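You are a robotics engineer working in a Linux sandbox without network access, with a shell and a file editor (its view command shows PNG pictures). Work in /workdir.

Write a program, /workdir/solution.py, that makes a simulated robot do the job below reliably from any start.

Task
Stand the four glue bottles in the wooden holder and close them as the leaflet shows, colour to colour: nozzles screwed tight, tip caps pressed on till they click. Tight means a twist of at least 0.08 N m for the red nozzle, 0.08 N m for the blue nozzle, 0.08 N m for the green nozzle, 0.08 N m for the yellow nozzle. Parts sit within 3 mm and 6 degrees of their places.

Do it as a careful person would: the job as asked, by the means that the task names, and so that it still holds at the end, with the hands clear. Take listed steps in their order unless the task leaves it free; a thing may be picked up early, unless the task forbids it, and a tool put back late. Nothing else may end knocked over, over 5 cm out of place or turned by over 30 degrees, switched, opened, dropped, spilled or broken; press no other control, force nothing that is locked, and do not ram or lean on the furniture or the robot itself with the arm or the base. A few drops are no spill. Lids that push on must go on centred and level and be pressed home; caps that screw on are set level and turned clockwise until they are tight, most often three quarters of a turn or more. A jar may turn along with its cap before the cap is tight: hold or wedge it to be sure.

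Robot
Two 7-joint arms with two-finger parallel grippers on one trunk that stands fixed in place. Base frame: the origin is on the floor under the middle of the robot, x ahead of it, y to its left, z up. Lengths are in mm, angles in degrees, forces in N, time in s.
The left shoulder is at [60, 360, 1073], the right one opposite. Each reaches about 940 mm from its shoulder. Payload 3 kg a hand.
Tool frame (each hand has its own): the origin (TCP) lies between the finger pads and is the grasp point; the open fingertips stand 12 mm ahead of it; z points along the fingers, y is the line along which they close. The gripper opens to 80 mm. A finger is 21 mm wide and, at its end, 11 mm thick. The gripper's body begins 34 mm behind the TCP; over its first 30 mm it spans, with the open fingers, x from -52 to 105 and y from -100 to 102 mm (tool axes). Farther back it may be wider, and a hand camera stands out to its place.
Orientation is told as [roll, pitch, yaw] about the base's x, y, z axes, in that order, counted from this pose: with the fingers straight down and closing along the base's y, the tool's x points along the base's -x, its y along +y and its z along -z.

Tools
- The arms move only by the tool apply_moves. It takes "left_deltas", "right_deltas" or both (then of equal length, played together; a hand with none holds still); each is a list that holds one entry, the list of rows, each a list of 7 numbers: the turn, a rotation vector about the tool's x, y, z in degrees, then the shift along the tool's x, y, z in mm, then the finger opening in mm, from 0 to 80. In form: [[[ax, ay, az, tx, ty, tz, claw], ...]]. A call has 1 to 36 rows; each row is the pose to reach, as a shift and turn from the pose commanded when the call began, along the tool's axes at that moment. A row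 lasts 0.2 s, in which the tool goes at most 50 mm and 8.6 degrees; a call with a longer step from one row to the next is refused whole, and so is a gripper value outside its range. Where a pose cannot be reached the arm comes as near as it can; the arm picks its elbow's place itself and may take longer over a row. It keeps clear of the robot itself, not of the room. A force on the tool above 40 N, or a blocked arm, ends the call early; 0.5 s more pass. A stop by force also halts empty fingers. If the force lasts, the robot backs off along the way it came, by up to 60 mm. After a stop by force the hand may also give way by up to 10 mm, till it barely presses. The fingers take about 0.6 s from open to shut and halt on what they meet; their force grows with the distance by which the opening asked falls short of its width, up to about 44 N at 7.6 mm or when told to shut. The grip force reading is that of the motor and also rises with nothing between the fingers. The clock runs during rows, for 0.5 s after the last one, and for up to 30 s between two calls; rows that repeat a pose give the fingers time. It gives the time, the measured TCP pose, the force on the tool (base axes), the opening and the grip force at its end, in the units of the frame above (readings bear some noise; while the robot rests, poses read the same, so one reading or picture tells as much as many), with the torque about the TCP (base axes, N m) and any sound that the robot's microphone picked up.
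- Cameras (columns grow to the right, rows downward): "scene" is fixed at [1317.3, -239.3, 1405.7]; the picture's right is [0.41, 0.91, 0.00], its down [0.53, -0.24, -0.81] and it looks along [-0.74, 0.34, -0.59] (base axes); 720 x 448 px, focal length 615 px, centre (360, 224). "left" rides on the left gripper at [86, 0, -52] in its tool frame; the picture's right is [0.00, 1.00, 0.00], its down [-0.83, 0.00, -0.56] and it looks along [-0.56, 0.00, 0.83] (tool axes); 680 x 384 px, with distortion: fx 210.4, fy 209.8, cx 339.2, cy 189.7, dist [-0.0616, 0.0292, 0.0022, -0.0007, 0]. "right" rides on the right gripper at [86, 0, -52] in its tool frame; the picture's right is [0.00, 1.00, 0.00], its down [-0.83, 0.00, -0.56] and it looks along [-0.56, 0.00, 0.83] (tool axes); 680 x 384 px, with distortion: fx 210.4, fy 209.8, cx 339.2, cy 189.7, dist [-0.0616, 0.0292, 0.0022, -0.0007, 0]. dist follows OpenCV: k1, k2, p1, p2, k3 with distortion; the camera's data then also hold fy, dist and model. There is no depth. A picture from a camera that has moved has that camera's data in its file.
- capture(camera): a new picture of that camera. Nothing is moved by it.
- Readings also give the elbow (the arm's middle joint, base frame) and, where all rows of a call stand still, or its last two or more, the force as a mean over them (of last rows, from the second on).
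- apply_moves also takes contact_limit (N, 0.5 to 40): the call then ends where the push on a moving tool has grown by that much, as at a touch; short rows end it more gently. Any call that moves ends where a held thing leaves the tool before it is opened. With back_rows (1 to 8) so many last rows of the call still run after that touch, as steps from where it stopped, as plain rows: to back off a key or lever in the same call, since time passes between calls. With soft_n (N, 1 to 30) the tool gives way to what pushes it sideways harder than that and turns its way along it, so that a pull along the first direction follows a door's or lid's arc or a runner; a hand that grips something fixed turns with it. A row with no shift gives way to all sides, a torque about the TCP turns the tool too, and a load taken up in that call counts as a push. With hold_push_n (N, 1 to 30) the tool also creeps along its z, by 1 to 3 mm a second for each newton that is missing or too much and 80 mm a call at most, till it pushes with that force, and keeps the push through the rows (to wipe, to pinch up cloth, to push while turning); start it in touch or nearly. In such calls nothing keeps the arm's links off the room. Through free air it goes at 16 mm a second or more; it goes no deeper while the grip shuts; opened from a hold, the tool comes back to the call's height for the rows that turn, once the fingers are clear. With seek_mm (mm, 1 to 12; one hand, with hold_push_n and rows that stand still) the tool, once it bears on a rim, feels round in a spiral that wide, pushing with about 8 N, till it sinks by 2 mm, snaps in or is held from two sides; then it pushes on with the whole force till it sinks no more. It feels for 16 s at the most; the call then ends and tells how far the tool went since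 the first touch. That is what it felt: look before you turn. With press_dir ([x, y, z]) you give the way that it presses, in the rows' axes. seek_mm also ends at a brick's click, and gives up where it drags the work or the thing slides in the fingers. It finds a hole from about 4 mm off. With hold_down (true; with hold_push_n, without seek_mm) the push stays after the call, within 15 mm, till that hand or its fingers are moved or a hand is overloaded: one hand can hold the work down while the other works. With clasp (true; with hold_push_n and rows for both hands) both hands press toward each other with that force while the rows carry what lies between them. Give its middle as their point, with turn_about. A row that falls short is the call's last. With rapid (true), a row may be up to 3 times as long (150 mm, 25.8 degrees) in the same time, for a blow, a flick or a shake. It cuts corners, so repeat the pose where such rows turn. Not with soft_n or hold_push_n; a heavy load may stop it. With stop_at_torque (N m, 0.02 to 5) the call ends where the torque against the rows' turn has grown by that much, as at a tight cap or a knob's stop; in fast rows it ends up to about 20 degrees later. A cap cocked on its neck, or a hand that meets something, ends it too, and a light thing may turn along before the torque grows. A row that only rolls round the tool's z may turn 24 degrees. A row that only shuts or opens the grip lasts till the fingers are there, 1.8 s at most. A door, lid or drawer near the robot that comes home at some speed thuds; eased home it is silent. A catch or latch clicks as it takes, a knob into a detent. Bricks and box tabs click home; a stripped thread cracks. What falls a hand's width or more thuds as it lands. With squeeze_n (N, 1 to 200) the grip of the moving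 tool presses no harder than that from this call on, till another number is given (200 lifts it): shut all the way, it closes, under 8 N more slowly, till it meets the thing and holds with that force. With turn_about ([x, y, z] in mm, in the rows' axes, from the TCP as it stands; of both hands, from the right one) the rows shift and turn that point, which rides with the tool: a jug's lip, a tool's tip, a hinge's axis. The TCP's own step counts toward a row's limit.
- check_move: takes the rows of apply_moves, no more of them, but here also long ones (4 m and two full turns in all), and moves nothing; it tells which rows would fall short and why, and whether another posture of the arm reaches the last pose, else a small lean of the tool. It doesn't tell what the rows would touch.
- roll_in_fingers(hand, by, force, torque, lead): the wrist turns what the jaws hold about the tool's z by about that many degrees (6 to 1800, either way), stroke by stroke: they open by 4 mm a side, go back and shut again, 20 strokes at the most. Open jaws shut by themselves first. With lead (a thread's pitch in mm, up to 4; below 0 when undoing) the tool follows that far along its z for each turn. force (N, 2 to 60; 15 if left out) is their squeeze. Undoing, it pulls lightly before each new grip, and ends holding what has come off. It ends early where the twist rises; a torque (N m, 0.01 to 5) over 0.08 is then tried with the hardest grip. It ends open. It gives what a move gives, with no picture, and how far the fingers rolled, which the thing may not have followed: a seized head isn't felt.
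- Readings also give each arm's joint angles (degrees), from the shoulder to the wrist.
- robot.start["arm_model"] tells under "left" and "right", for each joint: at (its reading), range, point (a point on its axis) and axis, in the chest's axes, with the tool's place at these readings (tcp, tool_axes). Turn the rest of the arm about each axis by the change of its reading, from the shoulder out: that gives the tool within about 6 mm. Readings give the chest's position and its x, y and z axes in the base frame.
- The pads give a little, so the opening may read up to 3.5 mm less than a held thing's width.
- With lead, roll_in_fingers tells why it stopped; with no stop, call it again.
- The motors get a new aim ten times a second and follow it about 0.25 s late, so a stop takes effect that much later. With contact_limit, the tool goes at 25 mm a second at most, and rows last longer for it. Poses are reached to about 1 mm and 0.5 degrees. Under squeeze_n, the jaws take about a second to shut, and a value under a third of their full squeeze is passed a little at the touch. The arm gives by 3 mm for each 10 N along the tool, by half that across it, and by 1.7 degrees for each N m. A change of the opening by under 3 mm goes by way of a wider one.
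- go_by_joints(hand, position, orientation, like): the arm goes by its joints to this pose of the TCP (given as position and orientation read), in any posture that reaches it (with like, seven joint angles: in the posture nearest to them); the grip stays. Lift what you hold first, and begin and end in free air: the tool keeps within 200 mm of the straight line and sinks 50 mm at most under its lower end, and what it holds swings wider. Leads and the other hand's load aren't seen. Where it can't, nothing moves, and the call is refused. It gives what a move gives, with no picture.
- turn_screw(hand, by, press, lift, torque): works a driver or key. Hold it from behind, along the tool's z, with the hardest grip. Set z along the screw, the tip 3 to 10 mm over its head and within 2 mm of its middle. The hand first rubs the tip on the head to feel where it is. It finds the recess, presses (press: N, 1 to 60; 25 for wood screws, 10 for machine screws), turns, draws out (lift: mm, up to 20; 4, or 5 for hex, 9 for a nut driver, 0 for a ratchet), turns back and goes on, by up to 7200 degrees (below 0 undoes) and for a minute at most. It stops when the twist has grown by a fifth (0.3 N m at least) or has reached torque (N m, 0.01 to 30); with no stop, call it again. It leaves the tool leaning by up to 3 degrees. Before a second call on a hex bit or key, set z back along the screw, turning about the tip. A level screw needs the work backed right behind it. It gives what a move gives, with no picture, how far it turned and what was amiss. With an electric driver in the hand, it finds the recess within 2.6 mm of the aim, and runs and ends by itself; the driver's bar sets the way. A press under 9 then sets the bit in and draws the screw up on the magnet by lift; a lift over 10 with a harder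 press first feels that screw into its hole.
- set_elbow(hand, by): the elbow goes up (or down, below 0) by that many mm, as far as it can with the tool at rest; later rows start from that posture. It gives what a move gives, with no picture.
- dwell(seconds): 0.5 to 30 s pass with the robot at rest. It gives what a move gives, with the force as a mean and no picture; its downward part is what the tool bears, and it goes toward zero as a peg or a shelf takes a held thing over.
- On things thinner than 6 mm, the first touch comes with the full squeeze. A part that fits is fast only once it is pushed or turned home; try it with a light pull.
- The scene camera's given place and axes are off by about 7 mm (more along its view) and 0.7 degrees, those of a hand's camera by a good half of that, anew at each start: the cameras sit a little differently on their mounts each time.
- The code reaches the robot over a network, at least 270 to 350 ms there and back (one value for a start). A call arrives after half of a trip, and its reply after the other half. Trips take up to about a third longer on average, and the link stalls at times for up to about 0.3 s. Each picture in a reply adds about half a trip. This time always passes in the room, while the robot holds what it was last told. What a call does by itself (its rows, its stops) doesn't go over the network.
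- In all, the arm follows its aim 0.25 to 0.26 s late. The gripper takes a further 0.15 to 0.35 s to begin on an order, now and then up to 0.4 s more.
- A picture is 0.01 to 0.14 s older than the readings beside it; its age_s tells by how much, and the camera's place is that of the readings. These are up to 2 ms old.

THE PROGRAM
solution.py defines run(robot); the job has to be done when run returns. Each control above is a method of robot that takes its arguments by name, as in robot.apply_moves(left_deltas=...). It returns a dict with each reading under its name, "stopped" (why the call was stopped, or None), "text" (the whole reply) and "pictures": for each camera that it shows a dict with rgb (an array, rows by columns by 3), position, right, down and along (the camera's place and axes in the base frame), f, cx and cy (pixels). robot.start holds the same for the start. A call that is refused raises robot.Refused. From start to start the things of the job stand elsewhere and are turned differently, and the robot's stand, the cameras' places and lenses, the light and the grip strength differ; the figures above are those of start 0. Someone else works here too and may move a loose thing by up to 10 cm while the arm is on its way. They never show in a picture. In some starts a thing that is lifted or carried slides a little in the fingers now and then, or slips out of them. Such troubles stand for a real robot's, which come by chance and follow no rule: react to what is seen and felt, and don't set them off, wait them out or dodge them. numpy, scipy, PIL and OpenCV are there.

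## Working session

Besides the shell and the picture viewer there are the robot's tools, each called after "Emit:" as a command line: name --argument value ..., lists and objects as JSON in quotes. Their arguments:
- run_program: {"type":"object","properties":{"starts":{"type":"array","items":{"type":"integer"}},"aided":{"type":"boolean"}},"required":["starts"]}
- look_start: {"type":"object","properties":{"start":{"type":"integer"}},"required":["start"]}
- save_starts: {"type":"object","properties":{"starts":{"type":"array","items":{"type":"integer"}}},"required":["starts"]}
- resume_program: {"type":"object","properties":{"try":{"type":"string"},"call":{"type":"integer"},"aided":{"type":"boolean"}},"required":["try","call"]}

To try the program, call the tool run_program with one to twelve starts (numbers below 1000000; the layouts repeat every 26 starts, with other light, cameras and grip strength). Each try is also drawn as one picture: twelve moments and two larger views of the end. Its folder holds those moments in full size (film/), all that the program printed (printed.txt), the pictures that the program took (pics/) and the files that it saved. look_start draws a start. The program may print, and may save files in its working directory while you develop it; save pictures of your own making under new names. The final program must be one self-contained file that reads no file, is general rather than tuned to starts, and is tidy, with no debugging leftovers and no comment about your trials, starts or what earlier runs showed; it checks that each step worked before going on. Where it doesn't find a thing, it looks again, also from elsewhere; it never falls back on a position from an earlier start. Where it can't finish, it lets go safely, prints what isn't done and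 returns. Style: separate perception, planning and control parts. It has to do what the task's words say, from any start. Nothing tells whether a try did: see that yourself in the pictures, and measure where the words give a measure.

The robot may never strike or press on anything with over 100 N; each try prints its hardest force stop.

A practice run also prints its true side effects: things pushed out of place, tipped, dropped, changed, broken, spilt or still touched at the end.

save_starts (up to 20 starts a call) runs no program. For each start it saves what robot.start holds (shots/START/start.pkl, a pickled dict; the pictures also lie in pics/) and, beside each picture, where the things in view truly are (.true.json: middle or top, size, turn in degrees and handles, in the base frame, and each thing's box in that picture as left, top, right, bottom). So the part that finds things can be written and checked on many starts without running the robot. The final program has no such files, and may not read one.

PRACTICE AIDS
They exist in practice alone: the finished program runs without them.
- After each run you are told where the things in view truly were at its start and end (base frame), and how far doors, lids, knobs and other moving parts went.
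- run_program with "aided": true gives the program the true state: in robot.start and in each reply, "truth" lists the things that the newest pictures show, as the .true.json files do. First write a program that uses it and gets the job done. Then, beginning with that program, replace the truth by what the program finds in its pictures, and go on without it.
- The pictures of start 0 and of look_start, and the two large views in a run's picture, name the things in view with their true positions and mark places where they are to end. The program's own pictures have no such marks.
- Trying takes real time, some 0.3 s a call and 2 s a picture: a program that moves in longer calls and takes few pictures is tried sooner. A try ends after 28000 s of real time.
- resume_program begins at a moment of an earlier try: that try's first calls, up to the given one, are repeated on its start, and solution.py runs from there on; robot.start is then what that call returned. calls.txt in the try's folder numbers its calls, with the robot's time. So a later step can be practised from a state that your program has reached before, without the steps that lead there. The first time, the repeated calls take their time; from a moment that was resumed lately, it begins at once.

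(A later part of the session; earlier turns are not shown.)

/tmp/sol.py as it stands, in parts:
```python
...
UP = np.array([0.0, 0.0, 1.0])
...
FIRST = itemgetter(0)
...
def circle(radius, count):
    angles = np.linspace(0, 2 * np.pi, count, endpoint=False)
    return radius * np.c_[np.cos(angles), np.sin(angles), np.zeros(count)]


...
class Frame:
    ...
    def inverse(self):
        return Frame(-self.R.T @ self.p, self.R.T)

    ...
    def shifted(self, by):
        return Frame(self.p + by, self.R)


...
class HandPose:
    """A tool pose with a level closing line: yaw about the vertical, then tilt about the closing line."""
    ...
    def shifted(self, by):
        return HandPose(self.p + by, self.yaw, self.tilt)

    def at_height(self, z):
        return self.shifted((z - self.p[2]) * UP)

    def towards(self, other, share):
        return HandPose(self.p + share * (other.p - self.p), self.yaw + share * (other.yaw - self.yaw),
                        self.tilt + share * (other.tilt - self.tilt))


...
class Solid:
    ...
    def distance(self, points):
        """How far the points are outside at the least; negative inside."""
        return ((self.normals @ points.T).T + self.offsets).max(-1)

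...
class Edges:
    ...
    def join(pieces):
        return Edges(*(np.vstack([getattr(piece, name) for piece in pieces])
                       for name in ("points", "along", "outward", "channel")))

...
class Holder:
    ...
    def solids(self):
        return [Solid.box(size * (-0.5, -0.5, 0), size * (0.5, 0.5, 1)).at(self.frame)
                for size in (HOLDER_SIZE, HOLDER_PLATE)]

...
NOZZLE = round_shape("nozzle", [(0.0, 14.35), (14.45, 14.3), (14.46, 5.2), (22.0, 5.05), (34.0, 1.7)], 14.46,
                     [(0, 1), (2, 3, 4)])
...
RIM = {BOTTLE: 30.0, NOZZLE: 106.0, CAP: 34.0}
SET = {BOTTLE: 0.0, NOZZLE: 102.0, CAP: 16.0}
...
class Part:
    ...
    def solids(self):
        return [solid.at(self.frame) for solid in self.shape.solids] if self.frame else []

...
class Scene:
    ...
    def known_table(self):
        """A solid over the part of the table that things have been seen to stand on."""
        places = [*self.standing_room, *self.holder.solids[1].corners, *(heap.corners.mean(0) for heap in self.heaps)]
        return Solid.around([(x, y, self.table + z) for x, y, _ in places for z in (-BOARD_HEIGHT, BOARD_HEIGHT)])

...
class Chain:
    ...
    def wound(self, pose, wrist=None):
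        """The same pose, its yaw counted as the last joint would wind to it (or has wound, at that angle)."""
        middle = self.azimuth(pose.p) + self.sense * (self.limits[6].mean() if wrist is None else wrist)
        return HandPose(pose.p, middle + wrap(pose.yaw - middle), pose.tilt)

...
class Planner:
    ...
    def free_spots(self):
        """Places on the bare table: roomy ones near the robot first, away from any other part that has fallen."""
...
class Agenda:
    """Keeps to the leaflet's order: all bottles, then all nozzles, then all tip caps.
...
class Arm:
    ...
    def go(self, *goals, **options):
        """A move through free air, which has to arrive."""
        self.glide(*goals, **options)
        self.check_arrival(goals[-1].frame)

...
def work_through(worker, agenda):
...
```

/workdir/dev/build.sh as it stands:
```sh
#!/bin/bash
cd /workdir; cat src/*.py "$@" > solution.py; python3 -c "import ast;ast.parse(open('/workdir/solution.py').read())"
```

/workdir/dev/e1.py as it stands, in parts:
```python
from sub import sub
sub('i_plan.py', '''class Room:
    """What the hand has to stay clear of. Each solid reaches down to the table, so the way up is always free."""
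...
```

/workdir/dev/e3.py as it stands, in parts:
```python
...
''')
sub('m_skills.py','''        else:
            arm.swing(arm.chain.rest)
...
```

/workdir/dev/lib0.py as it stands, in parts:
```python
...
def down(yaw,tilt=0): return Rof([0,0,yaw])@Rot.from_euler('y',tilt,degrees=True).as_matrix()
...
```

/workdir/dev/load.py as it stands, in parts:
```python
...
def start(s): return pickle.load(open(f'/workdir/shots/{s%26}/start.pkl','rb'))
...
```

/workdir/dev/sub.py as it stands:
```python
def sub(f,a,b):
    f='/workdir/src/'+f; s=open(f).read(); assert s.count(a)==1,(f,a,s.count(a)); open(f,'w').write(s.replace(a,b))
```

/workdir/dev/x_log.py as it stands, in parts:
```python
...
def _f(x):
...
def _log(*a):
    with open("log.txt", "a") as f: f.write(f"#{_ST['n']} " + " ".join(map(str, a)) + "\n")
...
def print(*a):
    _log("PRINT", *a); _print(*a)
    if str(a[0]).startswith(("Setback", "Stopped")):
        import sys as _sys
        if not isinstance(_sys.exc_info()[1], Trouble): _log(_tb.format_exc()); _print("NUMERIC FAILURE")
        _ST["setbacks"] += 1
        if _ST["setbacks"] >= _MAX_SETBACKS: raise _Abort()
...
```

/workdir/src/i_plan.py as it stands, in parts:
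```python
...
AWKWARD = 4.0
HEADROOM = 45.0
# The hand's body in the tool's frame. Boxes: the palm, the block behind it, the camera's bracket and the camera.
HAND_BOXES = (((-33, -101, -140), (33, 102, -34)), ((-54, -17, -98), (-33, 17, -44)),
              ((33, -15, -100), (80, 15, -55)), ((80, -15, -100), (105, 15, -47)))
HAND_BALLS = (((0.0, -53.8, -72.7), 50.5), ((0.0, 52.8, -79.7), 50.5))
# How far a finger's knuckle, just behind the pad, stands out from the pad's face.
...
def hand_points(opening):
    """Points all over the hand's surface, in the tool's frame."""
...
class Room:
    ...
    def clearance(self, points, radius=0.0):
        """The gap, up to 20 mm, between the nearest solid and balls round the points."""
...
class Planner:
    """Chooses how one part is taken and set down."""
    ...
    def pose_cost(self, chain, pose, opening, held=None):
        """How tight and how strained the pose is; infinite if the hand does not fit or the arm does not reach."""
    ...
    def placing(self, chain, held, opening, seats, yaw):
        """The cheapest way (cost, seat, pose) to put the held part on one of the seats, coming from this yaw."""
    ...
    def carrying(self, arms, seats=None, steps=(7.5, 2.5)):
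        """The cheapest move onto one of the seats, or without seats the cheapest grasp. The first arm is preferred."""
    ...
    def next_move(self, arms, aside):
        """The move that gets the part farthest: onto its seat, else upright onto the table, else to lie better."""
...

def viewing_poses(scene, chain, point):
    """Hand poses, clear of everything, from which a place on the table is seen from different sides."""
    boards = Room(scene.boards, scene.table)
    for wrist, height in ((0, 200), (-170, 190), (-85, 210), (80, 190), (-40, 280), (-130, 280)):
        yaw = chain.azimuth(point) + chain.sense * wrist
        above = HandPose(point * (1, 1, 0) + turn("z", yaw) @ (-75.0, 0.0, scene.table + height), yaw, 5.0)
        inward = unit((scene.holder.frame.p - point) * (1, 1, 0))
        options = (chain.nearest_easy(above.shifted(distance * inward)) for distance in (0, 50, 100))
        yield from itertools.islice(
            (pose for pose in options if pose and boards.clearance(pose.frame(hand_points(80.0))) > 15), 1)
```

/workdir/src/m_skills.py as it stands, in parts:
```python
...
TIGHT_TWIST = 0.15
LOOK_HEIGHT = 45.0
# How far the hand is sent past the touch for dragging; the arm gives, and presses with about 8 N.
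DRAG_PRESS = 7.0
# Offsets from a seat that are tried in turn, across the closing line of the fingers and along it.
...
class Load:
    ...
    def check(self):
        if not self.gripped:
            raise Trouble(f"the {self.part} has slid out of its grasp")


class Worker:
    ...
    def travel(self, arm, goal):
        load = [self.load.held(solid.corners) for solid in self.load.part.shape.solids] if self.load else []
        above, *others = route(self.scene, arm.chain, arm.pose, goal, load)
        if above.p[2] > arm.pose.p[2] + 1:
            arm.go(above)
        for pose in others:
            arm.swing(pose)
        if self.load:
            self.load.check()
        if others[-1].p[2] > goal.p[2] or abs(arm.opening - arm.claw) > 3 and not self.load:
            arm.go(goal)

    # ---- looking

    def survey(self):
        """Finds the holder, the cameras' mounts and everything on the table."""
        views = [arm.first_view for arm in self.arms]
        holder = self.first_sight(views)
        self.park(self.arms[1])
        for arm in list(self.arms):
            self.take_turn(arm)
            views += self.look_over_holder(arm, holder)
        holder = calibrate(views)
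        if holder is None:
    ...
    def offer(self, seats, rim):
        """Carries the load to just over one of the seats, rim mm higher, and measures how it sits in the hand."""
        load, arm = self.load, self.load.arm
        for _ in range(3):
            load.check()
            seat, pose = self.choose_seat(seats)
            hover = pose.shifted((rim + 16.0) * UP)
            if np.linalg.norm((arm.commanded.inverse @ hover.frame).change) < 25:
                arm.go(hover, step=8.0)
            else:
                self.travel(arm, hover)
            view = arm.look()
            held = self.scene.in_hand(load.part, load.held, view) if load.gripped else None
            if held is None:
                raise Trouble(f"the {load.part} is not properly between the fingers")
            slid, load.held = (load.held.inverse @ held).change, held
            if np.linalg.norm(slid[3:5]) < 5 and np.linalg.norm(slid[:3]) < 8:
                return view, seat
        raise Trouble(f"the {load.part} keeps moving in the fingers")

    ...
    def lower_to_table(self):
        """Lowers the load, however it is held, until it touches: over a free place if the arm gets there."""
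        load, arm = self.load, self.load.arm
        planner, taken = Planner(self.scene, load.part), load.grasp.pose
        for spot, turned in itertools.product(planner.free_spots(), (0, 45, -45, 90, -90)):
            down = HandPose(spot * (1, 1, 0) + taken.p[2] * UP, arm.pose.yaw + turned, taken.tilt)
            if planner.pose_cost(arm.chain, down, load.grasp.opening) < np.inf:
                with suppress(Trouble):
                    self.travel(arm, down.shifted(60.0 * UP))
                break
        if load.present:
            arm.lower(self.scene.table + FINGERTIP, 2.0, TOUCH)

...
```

View /workdir/start0/pics/000_scene.png

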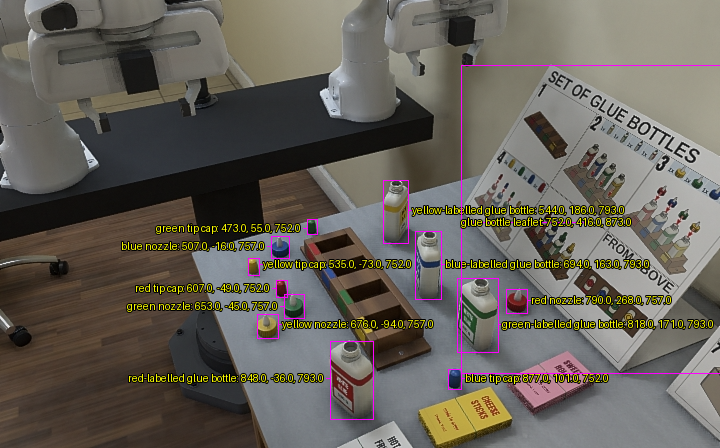

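```bash
cd /workdir; cp -r src /tmp/src_before_low; cp -r src dev/src_ctx10; cd dev; cat sub.py; python3 - <<'E'
from sub import sub
sub('i_plan.py','''HEADROOM = 45.0
''','''HEADROOM = 45.0
CARRY_GAP = 15.0
# How far a carried part may hang lower than it was taken.
SAG = 10.0
''')
sub('i_plan.py','''def viewing_poses(''','''def along(corners):
    """Poses close together on the straight legs between these poses."""
    return [start.towards(goal, share) for start, goal in zip(corners, corners[1:]) for share in
            np.linspace(0, 1, int(max(np.linalg.norm(goal.p - start.p) / 15, abs(goal.yaw - start.yaw) / 8)) + 2)]


def low_route(scene, chain, start, goal, part, held, opening):
    """Poses that carry a held part no higher than it has to go: up, level along straight legs, and down.

    There are none if the hand has to tilt on the way, or if the place of some other part is not known.
    """
    if abs(goal.tilt - start.tilt) > 15 or not all(other.frame or other is part for other in scene.parts.values()):
        return []
    goal, planner = chain.wound(goal), Planner(scene, part, scene.solids() + scene.heaps)
    hand, load = hand_points(opening)[::2], held(part.shape.seams[::5])

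    def rated(corners):
        height = max(start.p[2], goal.p[2])
        for pose in along(corners):
            frame = pose.at_height(0.0).frame
            points = np.vstack([frame(hand), frame(load) - SAG * UP])
            height = max(height, scene.table + NOZZLE.size[2] + CARRY_GAP - points[:, 2].min())
            while height < chain.aloft and planner.room.clearance(points + height * UP) < CARRY_GAP:
                height += 5.0
        level = [pose.at_height(height) for pose in corners]
        return height + 0.2 * sum(np.linalg.norm(b.p - a.p) for a, b in zip(level, level[1:])), level

    offsets = np.vstack([circle(80.0, 8), circle(160.0, 8)]) @ scene.holder.frame.R.T
    bends = [goal.shifted(offset) for offset in offsets[scene.known_table.distance(goal.p + offsets) < 0]]
    for _, level in sorted(map(rated, [[start, goal]] + [[start, bend, goal] for bend in bends]), key=FIRST):
        if all(planner.pose_cost(chain, pose, opening) < np.inf for pose in along(level)[::2]):
            poses = [start, *level, goal]
            return [pose for before, pose in zip(poses, poses[1:]) if np.linalg.norm(pose.p - before.p) > 1 or
                    abs(pose.yaw - before.yaw) > 1]
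    return []


def viewing_poses(''')
E
cat > p25.py <<'E'
from p13 import *
class W(FakeWorker):
    def rec(w,p,m,seats,rim):
        S=w.scene; ch=m.arm.chain; g=ch.wound(m.grasp.pose); held=g.frame.inverse@p.frame
        _,seat,pose=Planner(S,p).placing(ch,held,m.grasp.opening,seats,g.yaw)
        f=p.frame; p.frame=None; t=time.process_time()
        st=g.shifted(20*UP); r=low_route(S,ch,st,pose.shifted((rim+16)*UP),p,held,float(round(m.grasp.width)))
        t=time.process_time()-t; p.frame=f
        if not r: w.l.append(f'{p.shape.kind[0]}:NONE'); return
        top=max((q.frame@held).p[2] for q in r)-740; L=sum(np.linalg.norm((b.p-a.p)[:2]) for a,b in zip([st]+r,r))
        w.l.append(f'{p.shape.kind[0]}{top:.0f}/{L:.0f}/{len(r)}/y{abs(r[-1].yaw-st.yaw):.0f}'); w.t=max(w.t,t)
    def move_aside(w,p):
        m=Planner(w.scene,p).next_move(w.arms,True)
        if m: w.l.append('A'); w.rec(p,m,m.seats,0)
        super().move_aside(p)
    def assemble(w,p):
        if p.frame:
            m=Planner(w.scene,p).carrying(w.arms,[w.scene.seat(p,SET)])
            if m.arm: w.rec(p,m,m.seats,RIM[p.shape]-SET[p.shape])
        super().assemble(p)
def one(s):
    w=W(s); w.l=[]; w.t=0; sol.print=lambda *a:None; work_through(w,Agenda(w.scene,w.arms))
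    return ' '.join([str(s),*w.l,'max %.1fs'%w.t])
if __name__=='__main__':
    from multiprocessing import Pool
    with Pool(2) as P:
        for r in P.imap(one,list(map(int,sys.argv[1:]))): print(r,flush=True)
E
nproc; timeout 500 python3 p25.py 0 1 2 3 4 5 6 7
```

```text
def sub(f,a,b):
    f='/workdir/src/'+f; s=open(f).read(); assert s.count(a)==1,(f,a,s.count(a)); open(f,'w').write(s.replace(a,b))
2
0 b64/166/3/y92 A t89/138/3/y105 b64/328/4/y71 b64/147/4/y71 b64/301/4/y42 n140/305/3/y45 n140/151/4/y15 n140/112/3/y0 n140/174/3/y15 t164/115/3/y0 t164/193/3/y30 t169/223/3/y0 t164/261/3/y15 max 0.5s
1 b64/139/3/y0 b109/279/4/y144 b64/156/3/y19 b139/170/3/y8 n140/112/3/y0 n140/244/3/y0 n140/256/4/y0 n140/98/3/y30 t164/163/3/y15 t164/108/3/y0 t164/123/3/y15 t164/188/3/y15 max 0.7s
2 b64/259/4/y83 b64/112/3/y92 b64/186/3/y41 b64/317/4/y29 n140/291/3/y15 n140/113/3/y15 n140/210/3/y15 n140/232/3/y15 t164/173/3/y15 t164/185/3/y15 t164/230/4/y15 t164/132/3/y15 max 0.6s
3 b64/214/3/y97 b64/188/4/y46 b64/172/3/y23 b64/192/3/y96 n140/159/3/y0 n140/116/3/y15 n140/295/3/y15 n140/175/4/y15 t164/171/3/y0 t164/105/3/y0 t164/104/3/y15 t164/127/3/y0 max 0.4s
4 A n64/352/4/y15 b64/120/3/y75 b64/153/3/y86 b:NONE b64/383/4/y3 n140/229/3/y15 n140/147/3/y0 n140/203/3/y15 n140/157/3/y15 t164/122/3/y0 t164/213/3/y15 t164/170/3/y0 t164/97/3/y0 max 0.6s
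5 b64/281/3/y39 b64/149/3/y30 b64/148/3/y70 b64/206/4/y54 n140/79/3/y15 n140/232/3/y0 n140/133/4/y30 n140/197/3/y0 t164/297/3/y15 t164/154/3/y0 t164/228/4/y15 t164/190/3/y0 max 0.5s
6 b64/208/3/y118 b64/201/3/y5 b64/197/3/y75 b64/172/3/y84 n140/110/3/y0 n140/168/3/y15 n140/177/3/y0 n140/171/3/y15 t164/140/3/y0 t164/129/3/y0 t164/209/3/y15 t164/182/3/y15 max 0.5s
7 b64/155/4/y103 b64/213/3/y89 b64/180/3/y78 b64/271/4/y30 n140/238/3/y0 n140/235/3/y0 n140/259/4/y0 n140/167/3/y15 t164/88/3/y0 t164/177/3/y0 t164/261/4/y0 t164/98/3/y0 max 0.5s
```

```bash
cd /workdir/dev; python3 - <<'E'
from sub import sub
sub('i_plan.py','''    bends = [goal.shifted(offset) for offset in offsets[scene.known_table.distance(goal.p + offsets) < 0]]
''','''    bends = [end.shifted(offset) for end in (start, goal)
             for offset in offsets[scene.known_table.distance(end.p + offsets) < 0]]
''')
E
timeout 570 python3 p25.py $(seq 0 25) | sed -E 's/ [nt]1[46][0-9]\/[0-9]+\/[0-9]\/y[0-9]+//g'
```

```text
0 b64/166/3/y92 A t89/138/3/y105 b64/313/4/y71 b64/128/4/y71 b64/299/4/y42 max 0.6s
1 b64/139/3/y0 b109/279/4/y144 b64/156/3/y19 b139/170/3/y8 max 1.0s
2 b64/247/4/y83 b64/112/3/y92 b64/186/3/y41 b64/317/4/y29 max 0.7s
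3 b64/214/3/y97 b64/167/4/y46 b64/172/3/y23 b64/192/3/y96 max 0.5s
4 A n64/352/4/y15 b64/120/3/y75 b64/153/3/y86 b:NONE b64/383/4/y3 max 0.5s
5 b64/281/3/y39 b64/149/3/y30 b64/148/3/y70 b64/206/4/y54 max 0.6s
6 b64/208/3/y118 b64/201/3/y5 b64/197/3/y75 b64/172/3/y84 max 0.6s
7 b64/155/4/y103 b64/213/3/y89 b64/180/3/y78 b64/269/4/y30 max 0.8s
8 b64/229/3/y20 b64/239/4/y32 b64/90/3/y108 b64/210/3/y28 max 0.7s
9 b64/218/4/y57 b134/216/4/y21 b64/161/4/y35 b64/222/3/y87 max 0.7s
10 b64/209/3/y81 b64/212/4/y109 b64/201/3/y22 b64/241/4/y93 max 0.8s
11 b64/285/3/y82 b64/242/3/y13 b64/144/4/y100 b64/258/4/y84 max 0.7s
12 b99/336/3/y41 b64/220/4/y57 b64/200/3/y53 b64/131/3/y10 max 0.6s
13 b64/158/3/y26 b64/183/4/y108 b64/197/3/y15 b64/177/4/y68 max 0.6s
14 b64/192/3/y118 b64/199/4/y36 b64/165/3/y46 b64/154/4/y10 max 0.6s
15 b104/226/4/y41 b64/143/4/y107 b64/111/3/y87 b64/348/4/y29 max 0.7s
16 b64/190/3/y5 b64/116/3/y58 b64/197/3/y92 b:NONE max 0.6s
17 b64/141/3/y25 b64/180/4/y41 b64/202/3/y95 b64/140/3/y47 max 0.7s
18 b64/178/3/y108 b64/167/4/y62 b64/164/3/y39 b139/281/3/y33 max 0.6s
19 b64/226/3/y39 b64/179/4/y18 b64/147/4/y74 b64/190/3/y26 max 0.7s
20 b64/233/3/y47 b64/129/3/y113 b64/139/3/y88 b64/309/4/y64 max 0.6s
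```

```bash
cd /workdir/dev; python3 - <<'E'
from sub import sub
sub('m_skills.py','''        if others[-1].p[2] > goal.p[2] or abs(arm.opening - arm.claw) > 3 and not self.load:
            arm.go(goal)
''','''        if others[-1].p[2] > goal.p[2] or abs(arm.opening - arm.claw) > 3 and not self.load:
            arm.go(goal)

    def bring(self, goal):
        """Carries the load there: low and at an even pace where there is room, so that it has not far to fall."""
        load, arm, firm = self.load, self.load.arm, self.load.gripped
        poses = low_route(self.scene, arm.chain, arm.pose, goal, load.part, load.held, round(load.grasp.width))
        if not poses:
            self.travel(arm, goal)
        for pose in poses:
            arm.go(pose, step=CARRY_STEP)
            if firm:
                load.check()
''')
sub('m_skills.py','''            else:
                self.travel(arm, hover)
''','''            else:
                self.bring(hover)
''')
sub('m_skills.py','''LOOK_HEIGHT = 45.0
''','''LOOK_HEIGHT = 45.0
CARRY_STEP = 20.0
''')
sub('m_skills.py','''        """Lowers the load, however it is held, until it touches: over a free place if the arm gets there."""
        load, arm = self.load, self.load.arm
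        planner, taken = Planner(self.scene, load.part), load.grasp.pose
        for spot, turned in itertools.product(planner.free_spots(), (0, 45, -45, 90, -90)):
            down = HandPose(spot * (1, 1, 0) + taken.p[2] * UP, arm.pose.yaw + turned, taken.tilt)
            if planner.pose_cost(arm.chain, down, load.grasp.opening) < np.inf:
                with suppress(Trouble):
                    self.travel(arm, down.shifted(60.0 * UP))
                break
''','''        """Lowers the load, however it is held, until it touches.

        That is where it was taken if it has only been lifted, and else on a free place if the arm gets there.
        """
        load, arm = self.load, self.load.arm
        planner, taken = Planner(self.scene, load.part), load.grasp.pose
        spots = planner.free_spots() if np.linalg.norm((arm.pose.p - taken.p)[:2]) > 5 else []
        for spot, turned in itertools.product(spots, (0, 45, -45, 90, -90)):
            down = HandPose(spot * (1, 1, 0) + taken.p[2] * UP, arm.pose.yaw + turned, taken.tilt)
            if planner.pose_cost(arm.chain, down, load.grasp.opening) < np.inf:
                with suppress(Trouble):
                    self.bring(down.shifted(60.0 * UP))
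                break
''')
E
cat >> x_log.py <<'E'
_low = low_route
def low_route(scene, chain, start, goal, part, held, opening):
    r = _low(scene, chain, start, goal, part, held, opening)
    _log("   low_route", part, _f(start), "->", *[_f(p) for p in r] or ["NONE"])
    return r
E
cd ..; dev/build.sh dev/x_log.py
```

```text
(no output)
```

Emit:
run_program --starts '[107,108,109,110,111,112,113,114,115,116]'

```text
start 107: the program ran to its end; ended at 865 s after 303 calls; force stops 0; side effects: none; picture: runs/041_start107/film.png
truly, at the start (base frame, mm): red-labelled glue bottle middle [594.0, 188.0, 793.0], turned 7.0 degrees; blue-labelled glue bottle middle [394.0, 197.0, 793.0], turned 136.0 degrees; green-labelled glue bottle middle [693.0, 157.0, 793.0], turned 67.0 degrees; yellow-labelled glue bottle middle [613.0, 252.0, 793.0], turned -174.0 degrees; red nozzle middle [464.0, 214.0, 757.0], turned -158.0 degrees; red tip cap middle [400.0, -109.0, 752.0], turned -138.0 degrees; blue nozzle middle [523.0, 171.0, 757.0], turned -81.0 degrees; blue tip cap middle [439.0, -33.0, 752.0], turned 134.0 degrees; green nozzle middle [335.0, 263.0, 757.0], turned -108.0 degrees; green tip cap middle [580.0, -39.0, 752.0], turned -104.0 degrees; yellow nozzle middle [465.0, 139.0, 757.0], turned -126.0 degrees; yellow tip cap middle [525.0, -30.0, 752.0], turned -8.0 degrees; glue bottle leaflet middle [535.0, 404.0, 873.0], turned -2.0 degrees; pink pouch bundle middle [785.0, 215.0, 748.0], turned 2.0 degrees; white pouch bundle middle [785.0, -55.0, 748.0], turned 3.0 degrees; yellow pouch bundle middle [785.0, 80.0, 748.0], turned -4.0 degrees
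truly, at the end (base frame, mm): red-labelled glue bottle middle [420.0, 59.0, 801.0], turned -90.0 degrees; blue-labelled glue bottle middle [482.0, 61.0, 801.0], turned 91.0 degrees; green-labelled glue bottle middle [547.0, 60.0, 801.0], turned 91.0 degrees; yellow-labelled glue bottle middle [611.0, 59.0, 801.0], turned 91.0 degrees; red nozzle middle [420.0, 59.0, 861.0], turned -156.0 degrees; red tip cap middle [420.0, 59.0, 871.0], turned -138.0 degrees; blue nozzle middle [482.0, 61.0, 861.0], turned -97.0 degrees; blue tip cap middle [482.0, 61.0, 871.0], turned 134.0 degrees; green nozzle middle [547.0, 60.0, 861.0], turned -106.0 degrees; green tip cap middle [547.0, 60.0, 871.0], turned -116.0 degrees; yellow nozzle middle [611.0, 59.0, 861.0], turned -140.0 degrees; yellow tip cap middle [611.0, 59.0, 871.0], turned -8.0 degrees
All four bottles stand closed in the holder.

start 108: the program ran to its end; ended at 1012 s after 333 calls; force stops 0; side effects: none; picture: runs/041_start108/film.png
truly, at the start (base frame, mm): red-labelled glue bottle middle [712.0, 98.0, 793.0], turned 150.0 degrees; blue-labelled glue bottle middle [560.0, -117.0, 793.0], turned -41.0 degrees; green-labelled glue bottle middle [908.0, -121.0, 793.0], turned 75.0 degrees; yellow-labelled glue bottle middle [496.0, -11.0, 793.0], turned 42.0 degrees; red nozzle middle [863.0, 51.0, 757.0], turned 39.0 degrees; red tip cap middle [775.0, 3.0, 752.0], turned -35.0 degrees; blue nozzle middle [642.0, -188.0, 757.0], turned -73.0 degrees; blue tip cap middle [499.0, -127.0, 752.0], turned 162.0 degrees; green nozzle middle [786.0, -296.0, 757.0], turned 115.0 degrees; green tip cap middle [803.0, 62.0, 752.0], turned -68.0 degrees; yellow nozzle middle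 [697.0, -270.0, 757.0], turned 180.0 degrees; yellow tip cap middle [841.0, -225.0, 752.0], turned 33.0 degrees; white pouch bundle middle [834.0, -346.0, 748.0], turned -42.0 degrees; yellow pouch bundle middle [930.0, -251.0, 748.0], turned -49.0 degrees
truly, at the end (base frame, mm): red-labelled glue bottle middle [656.0, -6.0, 801.0], turned -136.0 degrees; blue-labelled glue bottle middle [702.0, -52.0, 801.0], turned -134.0 degrees; green-labelled glue bottle middle [747.0, -96.0, 801.0], turned 45.0 degrees; yellow-labelled glue bottle middle [792.0, -142.0, 801.0], turned 45.0 degrees; red nozzle middle [656.0, -6.0, 861.0], turned 83.0 degrees; red tip cap middle [656.0, -6.0, 871.0], turned -32.0 degrees; blue nozzle middle [702.0, -52.0, 861.0], turned -72.0 degrees; blue tip cap middle [702.0, -52.0, 871.0], turned 145.0 degrees; green nozzle middle [747.0, -96.0, 861.0], turned 115.0 degrees; green tip cap middle [747.0, -96.0, 871.0], turned -54.0 degrees; yellow nozzle middle [792.0, -142.0, 861.0], turned 178.0 degrees; yellow tip cap middle [792.0, -142.0, 871.0], turned 31.0 degrees
Setback: the hand met something over the red tip cap.
All four bottles stand closed in the holder.

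start 109: the program ran to its end; ended at 895 s after 332 calls; force stops 0; side effects: none; picture: runs/041_start109/film.png
truly, at the start (base frame, mm): red-labelled glue bottle middle [772.0, 41.0, 793.0], turned 129.0 degrees; blue-labelled glue bottle middle [562.0, 15.0, 793.0], turned -60.0 degrees; green-labelled glue bottle middle [682.0, 306.0, 793.0], turned -20.0 degrees; yellow-labelled glue bottle middle [601.0, 305.0, 793.0], turned 36.0 degrees; red nozzle middle [530.0, 240.0, 757.0], turned -47.0 degrees; red tip cap middle [766.0, 325.0, 752.0], turned 14.0 degrees; blue nozzle middle [796.0, 253.0, 757.0], turned -51.0 degrees; blue tip cap middle [687.0, 51.0, 752.0], turned -155.0 degrees; green nozzle middle [542.0, 83.0, 757.0], turned 89.0 degrees; green tip cap middle [443.0, 236.0, 752.0], turned -151.0 degrees; yellow nozzle middle [660.0, -28.0, 757.0], turned -164.0 degrees; yellow tip cap middle [715.0, -27.0, 752.0], turned -112.0 degrees; glue bottle leaflet middle [656.0, 500.0, 873.0], turned 2.0 degrees; white pouch bundle middle [885.0, 45.0, 748.0], turned 3.0 degrees; yellow pouch bundle middle [885.0, 180.0, 748.0], turned -4.0 degrees
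truly, at the end (base frame, mm): red-labelled glue bottle middle [519.0, 160.0, 801.0], turned 90.0 degrees; blue-labelled glue bottle middle [583.0, 160.0, 801.0], turned -89.0 degrees; green-labelled glue bottle middle [647.0, 159.0, 801.0], turned -91.0 degrees; yellow-labelled glue bottle middle [711.0, 159.0, 801.0], turned 91.0 degrees; red nozzle middle [519.0, 160.0, 861.0], turned -61.0 degrees; red tip cap middle [519.0, 160.0, 871.0], turned 15.0 degrees; blue nozzle middle [583.0, 160.0, 861.0], turned -50.0 degrees; blue tip cap middle [583.0, 160.0, 871.0], turned -157.0 degrees; green nozzle middle [647.0, 159.0, 861.0], turned 118.0 degrees; green tip cap middle [647.0, 159.0, 871.0], turned -166.0 degrees; yellow nozzle middle [711.0, 159.0, 861.0], turned -164.0 degrees; yellow tip cap middle [711.0, 159.0, 871.0], turned -111.0 degrees
All four bottles stand closed in the holder.

start 110: the program ran to its end; ended at 839 s after 293 calls; force stops 0; side effects: none; picture: runs/041_start110/film.png
truly, at the start (base frame, mm): red-labelled glue bottle middle [552.0, 209.0, 793.0], turned -28.0 degrees; blue-labelled glue bottle middle [361.0, 297.0, 793.0], turned 95.0 degrees; green-labelled glue bottle middle [647.0, 238.0, 793.0], turned 165.0 degrees; yellow-labelled glue bottle middle [542.0, 280.0, 793.0], turned -174.0 degrees; red nozzle middle [379.0, 219.0, 757.0], turned -30.0 degrees; red tip cap middle [452.0, -4.0, 752.0], turned -75.0 degrees; blue nozzle middle [445.0, -58.0, 757.0], turned 75.0 degrees; blue tip cap middle [485.0, 228.0, 752.0], turned -138.0 degrees; green nozzle middle [460.0, 282.0, 757.0], turned 51.0 degrees; green tip cap middle [309.0, 200.0, 752.0], turned 125.0 degrees; yellow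 nozzle middle [627.0, -49.0, 757.0], turned 34.0 degrees; yellow tip cap middle [426.0, 231.0, 752.0], turned -94.0 degrees; glue bottle leaflet middle [465.0, 454.0, 873.0], turned 0.0 degrees; white pouch bundle middle [735.0, -5.0, 748.0], turned 3.0 degrees; yellow pouch bundle middle [735.0, 130.0, 748.0], turned -4.0 degrees
truly, at the end (base frame, mm): red-labelled glue bottle middle [369.0, 109.0, 801.0], turned 91.0 degrees; blue-labelled glue bottle middle [433.0, 109.0, 801.0], turned 91.0 degrees; green-labelled glue bottle middle [497.0, 109.0, 801.0], turned 90.0 degrees; yellow-labelled glue bottle middle [561.0, 109.0, 801.0], turned -89.0 degrees; red nozzle middle [369.0, 109.0, 861.0], turned -32.0 degrees; red tip cap middle [369.0, 109.0, 871.0], turned -74.0 degrees; blue nozzle middle [433.0, 109.0, 861.0], turned 76.0 degrees; blue tip cap middle [433.0, 109.0, 871.0], turned -137.0 degrees; green nozzle middle [497.0, 109.0, 861.0], turned 35.0 degrees; green tip cap middle [497.0, 109.0, 871.0], turned 123.0 degrees; yellow nozzle middle [561.0, 109.0, 861.0], turned 49.0 degrees; yellow tip cap middle [561.0, 109.0, 871.0], turned -108.0 degrees
All four bottles stand closed in the holder.

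start 111: the program ran to its end; ended at 894 s after 324 calls; force stops 0; side effects: none; picture: runs/041_start111/film.png
truly, at the start (base frame, mm): red-labelled glue bottle middle [462.0, -67.0, 793.0], turned -167.0 degrees; blue-labelled glue bottle middle [383.0, 265.0, 793.0], turned 1.0 degrees; green-labelled glue bottle middle [631.0, 193.0, 793.0], turned 12.0 degrees; yellow-labelled glue bottle middle [384.0, -44.0, 793.0], turned -120.0 degrees; red nozzle middle [570.0, -84.0, 757.0], turned 33.0 degrees; red tip cap middle [442.0, -2.0, 752.0], turned 87.0 degrees; blue nozzle middle [584.0, 250.0, 757.0], turned 47.0 degrees; blue tip cap middle [461.0, -115.0, 752.0], turned 116.0 degrees; green nozzle middle [289.0, -68.0, 757.0], turned -30.0 degrees; green tip cap middle [272.0, -9.0, 752.0], turned 123.0 degrees; yellow nozzle middle [639.0, -92.0, 757.0], turned 63.0 degrees; yellow tip cap middle [666.0, 31.0, 752.0], turned -133.0 degrees; glue bottle leaflet middle [488.0, 413.0, 873.0], turned 1.0 degrees; pink pouch bundle middle [735.0, 215.0, 748.0], turned 2.0 degrees; yellow pouch bundle middle [735.0, 80.0, 748.0], turned -4.0 degrees; white pouch bundle middle [735.0, -55.0, 748.0], turned 3.0 degrees
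truly, at the end (base frame, mm): red-labelled glue bottle middle [369.0, 60.0, 801.0], turned 91.0 degrees; blue-labelled glue bottle middle [433.0, 60.0, 801.0], turned -88.0 degrees; green-labelled glue bottle middle [497.0, 60.0, 801.0], turned 90.0 degrees; yellow-labelled glue bottle middle [562.0, 59.0, 801.0], turned -90.0 degrees; red nozzle middle [369.0, 60.0, 861.0], turned 48.0 degrees; red tip cap middle [369.0, 60.0, 871.0], turned 88.0 degrees; blue nozzle middle [433.0, 60.0, 861.0], turned 38.0 degrees; blue tip cap middle [433.0, 60.0, 871.0], turned 115.0 degrees; green nozzle middle [497.0, 60.0, 861.0], turned -31.0 degrees; green tip cap middle [497.0, 60.0, 871.0], turned 123.0 degrees; yellow nozzle middle [562.0, 59.0, 861.0], turned 79.0 degrees; yellow tip cap middle [562.0, 59.0, 871.0], turned -148.0 degrees
All four bottles stand closed in the holder.

start 112: the program ran to its end; ended at 890 s after 310 calls; force stops 0; side effects: none; picture: runs/041_start112/film.png
truly, at the start (base frame, mm): red-labelled glue bottle middle [705.0, 28.0, 793.0], turned -70.0 degrees; blue-labelled glue bottle middle [423.0, 251.0, 793.0], turned 122.0 degrees; green-labelled glue bottle middle [669.0, 246.0, 793.0], turned -162.0 degrees; yellow-labelled glue bottle middle [687.0, 368.0, 793.0], turned 62.0 degrees; red nozzle middle [420.0, 366.0, 757.0], turned 59.0 degrees; red tip cap middle [628.0, 30.0, 752.0], turned -151.0 degrees; blue nozzle middle [793.0, 241.0, 757.0], turned -149.0 degrees; blue tip cap middle [788.0, 82.0, 752.0], turned 52.0 degrees; green nozzle middle [588.0, 360.0, 757.0], turned 55.0 degrees; green tip cap middle [483.0, 32.0, 752.0], turned 113.0 degrees; yellow nozzle middle [814.0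, 145.0, 757.0], turned -109.0 degrees; yellow tip cap middle [406.0, 150.0, 752.0], turned 18.0 degrees; glue bottle leaflet middle [637.0, 524.0, 873.0], turned -2.0 degrees
truly, at the end (base frame, mm): red-labelled glue bottle middle [519.0, 161.0, 801.0], turned -89.0 degrees; blue-labelled glue bottle middle [583.0, 160.0, 801.0], turned 89.0 degrees; green-labelled glue bottle middle [647.0, 160.0, 801.0], turned 92.0 degrees; yellow-labelled glue bottle middle [710.0, 160.0, 801.0], turned 90.0 degrees; red nozzle middle [519.0, 161.0, 861.0], turned 90.0 degrees; red tip cap middle [519.0, 161.0, 871.0], turned -169.0 degrees; blue nozzle middle [583.0, 160.0, 861.0], turned -144.0 degrees; blue tip cap middle [583.0, 160.0, 871.0], turned 66.0 degrees; green nozzle middle [647.0, 160.0, 861.0], turned 56.0 degrees; green tip cap middle [647.0, 160.0, 871.0], turned 101.0 degrees; yellow nozzle middle [710.0, 160.0, 861.0], turned -109.0 degrees; yellow tip cap middle [710.0, 160.0, 871.0], turned 31.0 degrees
All four bottles stand closed in the holder.

start 113: the program ran to its end; ended at 938 s after 327 calls; force stops 0; side effects: none; picture: runs/041_start113/film.png
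truly, at the start (base frame, mm): red-labelled glue bottle middle [656.0, 175.0, 793.0], turned 147.0 degrees; blue-labelled glue bottle middle [454.0, 228.0, 793.0], turned 69.0 degrees; green-labelled glue bottle middle [572.0, 157.0, 793.0], turned 125.0 degrees; yellow-labelled glue bottle middle [621.0, 260.0, 793.0], turned 177.0 degrees; red nozzle middle [439.0, -8.0, 757.0], turned -105.0 degrees; red tip cap middle [669.0, -40.0, 752.0], turned 177.0 degrees; blue nozzle middle [718.0, -71.0, 757.0], turned 139.0 degrees; blue tip cap middle [653.0, -89.0, 752.0], turned 106.0 degrees; green nozzle middle [812.0, -71.0, 757.0], turned 58.0 degrees; green tip cap middle [488.0, -94.0, 752.0], turned -133.0 degrees; yellow nozzle middle [539.0, 271.0, 757.0], turned -76.0 degrees; yellow tip cap middle [492.0, -13.0, 752.0], turned 94.0 degrees; glue bottle leaflet middle [611.0, 420.0, 873.0], turned 2.0 degrees
truly, at the end (base frame, mm): red-labelled glue bottle middle [519.0, 60.0, 801.0], turned 91.0 degrees; blue-labelled glue bottle middle [583.0, 60.0, 801.0], turned 92.0 degrees; green-labelled glue bottle middle [647.0, 59.0, 801.0], turned 91.0 degrees; yellow-labelled glue bottle middle [711.0, 59.0, 801.0], turned 90.0 degrees; red nozzle middle [519.0, 60.0, 861.0], turned -104.0 degrees; red tip cap middle [519.0, 60.0, 871.0], turned 177.0 degrees; blue nozzle middle [583.0, 60.0, 861.0], turned 171.0 degrees; blue tip cap middle [583.0, 60.0, 871.0], turned 108.0 degrees; green nozzle middle [647.0, 59.0, 861.0], turned 58.0 degrees; green tip cap middle [647.0, 59.0, 871.0], turned -130.0 degrees; yellow nozzle middle [711.0, 59.0, 861.0], turned -61.0 degrees; yellow tip cap middle [711.0, 59.0, 871.0], turned 93.0 degrees
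Setback: the yellow tip cap does not show on its seat.
All four bottles stand closed in the holder.

start 114: the program ran to its end; ended at 891 s after 316 calls; force stops 0; side effects: none; picture: runs/041_start114/film.png
truly, at the start (base frame, mm): red-labelled glue bottle middle [720.0, -48.0, 793.0], turned -36.0 degrees; blue-labelled glue bottle middle [573.0, 133.0, 793.0], turned 116.0 degrees; green-labelled glue bottle middle [808.0, -94.0, 793.0], turned -113.0 degrees; yellow-labelled glue bottle middle [685.0, 78.0, 793.0], turned -48.0 degrees; red nozzle middle [361.0, -117.0, 757.0], turned 176.0 degrees; red tip cap middle [561.0, -214.0, 752.0], turned 24.0 degrees; blue nozzle middle [633.0, -267.0, 757.0], turned 64.0 degrees; blue tip cap middle [630.0, 30.0, 752.0], turned 132.0 degrees; green nozzle middle [489.0, 103.0, 757.0], turned 67.0 degrees; green tip cap middle [363.0, -47.0, 752.0], turned 70.0 degrees; yellow nozzle middle [483.0, -192.0, 757.0], turned -28.0 degrees; yellow tip cap middle [490.0, -135.0, 752.0], turned 15.0 degrees; white pouch bundle middle [693.0, -346.0, 748.0], turned -42.0 degrees; yellow pouch bundle middle [788.0, -251.0, 748.0], turned -49.0 degrees; glue bottle leaflet middle [863.0, 150.0, 873.0], turned -48.0 degrees; pink pouch bundle middle [884.0, -155.0, 748.0], turned -43.0 degrees
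truly, at the end (base frame, mm): red-labelled glue bottle middle [515.0, -7.0, 801.0], turned -134.0 degrees; blue-labelled glue bottle middle [561.0, -52.0, 801.0], turned 46.0 degrees; green-labelled glue bottle middle [605.0, -97.0, 801.0], turned -135.0 degrees; yellow-labelled glue bottle middle [652.0, -142.0, 801.0], turned -134.0 degrees; red nozzle middle [515.0, -7.0, 861.0], turned 161.0 degrees; red tip cap middle [515.0, -7.0, 871.0], turned 8.0 degrees; blue nozzle middle [561.0, -52.0, 861.0], turned 80.0 degrees; blue tip cap middle [561.0, -52.0, 871.0], turned 135.0 degrees; green nozzle middle [605.0, -97.0, 861.0], turned 67.0 degrees; green tip cap middle [605.0, -97.0, 871.0], turned 67.0 degrees; yellow nozzle middle [652.0, -142.0, 861.0], turned -41.0 degrees; yellow tip cap middle [652.0, -142.0, 871.0], turned -16.0 degrees
All four bottles stand closed in the holder.

start 115: the program ran to its end; ended at 902 s after 327 calls; force stops 0; side effects: none; picture: runs/041_start115/film.png
truly, at the start (base frame, mm): red-labelled glue bottle middle [803.0, 30.0, 793.0], turned -172.0 degrees; blue-labelled glue bottle middle [807.0, 156.0, 793.0], turned 103.0 degrees; green-labelled glue bottle middle [602.0, 187.0, 793.0], turned 170.0 degrees; yellow-labelled glue bottle middle [525.0, -32.0, 793.0], turned 6.0 degrees; red nozzle middle [689.0, -99.0, 757.0], turned 156.0 degrees; red tip cap middle [695.0, 161.0, 752.0], turned -9.0 degrees; blue nozzle middle [770.0, -90.0, 757.0], turned 39.0 degrees; blue tip cap middle [557.0, -104.0, 752.0], turned 67.0 degrees; green nozzle middle [445.0, -54.0, 757.0], turned -35.0 degrees; green tip cap middle [507.0, 134.0, 752.0], turned 103.0 degrees; yellow nozzle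 middle [417.0, 171.0, 757.0], turned -51.0 degrees; yellow tip cap middle [465.0, -131.0, 752.0], turned 103.0 degrees; glue bottle leaflet middle [621.0, 343.0, 873.0], turned -6.0 degrees
truly, at the end (base frame, mm): red-labelled glue bottle middle [520.0, 59.0, 801.0], turned 90.0 degrees; blue-labelled glue bottle middle [583.0, 59.0, 801.0], turned 92.0 degrees; green-labelled glue bottle middle [647.0, 60.0, 801.0], turned -88.0 degrees; yellow-labelled glue bottle middle [710.0, 60.0, 801.0], turned 90.0 degrees; red nozzle middle [520.0, 59.0, 861.0], turned 157.0 degrees; red tip cap middle [520.0, 59.0, 871.0], turned -9.0 degrees; blue nozzle middle [583.0, 59.0, 861.0], turned 24.0 degrees; blue tip cap middle [583.0, 59.0, 871.0], turned 69.0 degrees; green nozzle middle [647.0, 60.0, 861.0], turned -49.0 degrees; green tip cap middle [647.0, 60.0, 871.0], turned 104.0 degrees; yellow nozzle middle [710.0, 60.0, 861.0], turned -47.0 degrees; yellow tip cap middle [710.0, 60.0, 871.0], turned 104.0 degrees
All four bottles stand closed in the holder.

start 116: the program ran to its end; ended at 862 s after 306 calls; force stops 0; side effects: none; picture: runs/041_start116/film.png
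truly, at the start (base frame, mm): red-labelled glue bottle middle [845.0, 259.0, 793.0], turned 49.0 degrees; blue-labelled glue bottle middle [505.0, 196.0, 793.0], turned 33.0 degrees; green-labelled glue bottle middle [686.0, 263.0, 793.0], turned -37.0 degrees; yellow-labelled glue bottle middle [829.0, 177.0, 793.0], turned 100.0 degrees; red nozzle middle [833.0, -37.0, 757.0], turned -10.0 degrees; red tip cap middle [723.0, 150.0, 752.0], turned 102.0 degrees; blue nozzle middle [561.0, -125.0, 757.0], turned 122.0 degrees; blue tip cap middle [618.0, -115.0, 752.0], turned 141.0 degrees; green nozzle middle [536.0, -70.0, 757.0], turned -23.0 degrees; green tip cap middle [681.0, -116.0, 752.0], turned 92.0 degrees; yellow nozzle middle [616.0, 264.0, 757.0], turned 39.0 degrees; yellow tip cap middle [742.0, -107.0, 752.0], turned 25.0 degrees; glue bottle leaflet middle [740.0, 417.0, 873.0], turned 0.0 degrees
truly, at the end (base frame, mm): red-labelled glue bottle middle [569.0, 60.0, 801.0], turned 90.0 degrees; blue-labelled glue bottle middle [633.0, 60.0, 801.0], turned 89.0 degrees; green-labelled glue bottle middle [697.0, 60.0, 801.0], turned -89.0 degrees; yellow-labelled glue bottle middle [760.0, 60.0, 801.0], turned 90.0 degrees; red nozzle middle [569.0, 60.0, 861.0], turned 20.0 degrees; red tip cap middle [569.0, 60.0, 871.0], turned 103.0 degrees; blue nozzle middle [633.0, 60.0, 861.0], turned 137.0 degrees; blue tip cap middle [633.0, 60.0, 871.0], turned 139.0 degrees; green nozzle middle [697.0, 60.0, 861.0], turned -22.0 degrees; green tip cap middle [697.0, 60.0, 871.0], turned 92.0 degrees; yellow nozzle middle [760.0, 60.0, 861.0], turned 25.0 degrees; yellow tip cap middle [760.0, 60.0, 871.0], turned 53.0 degrees
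All four bottles stand closed in the holder.
```

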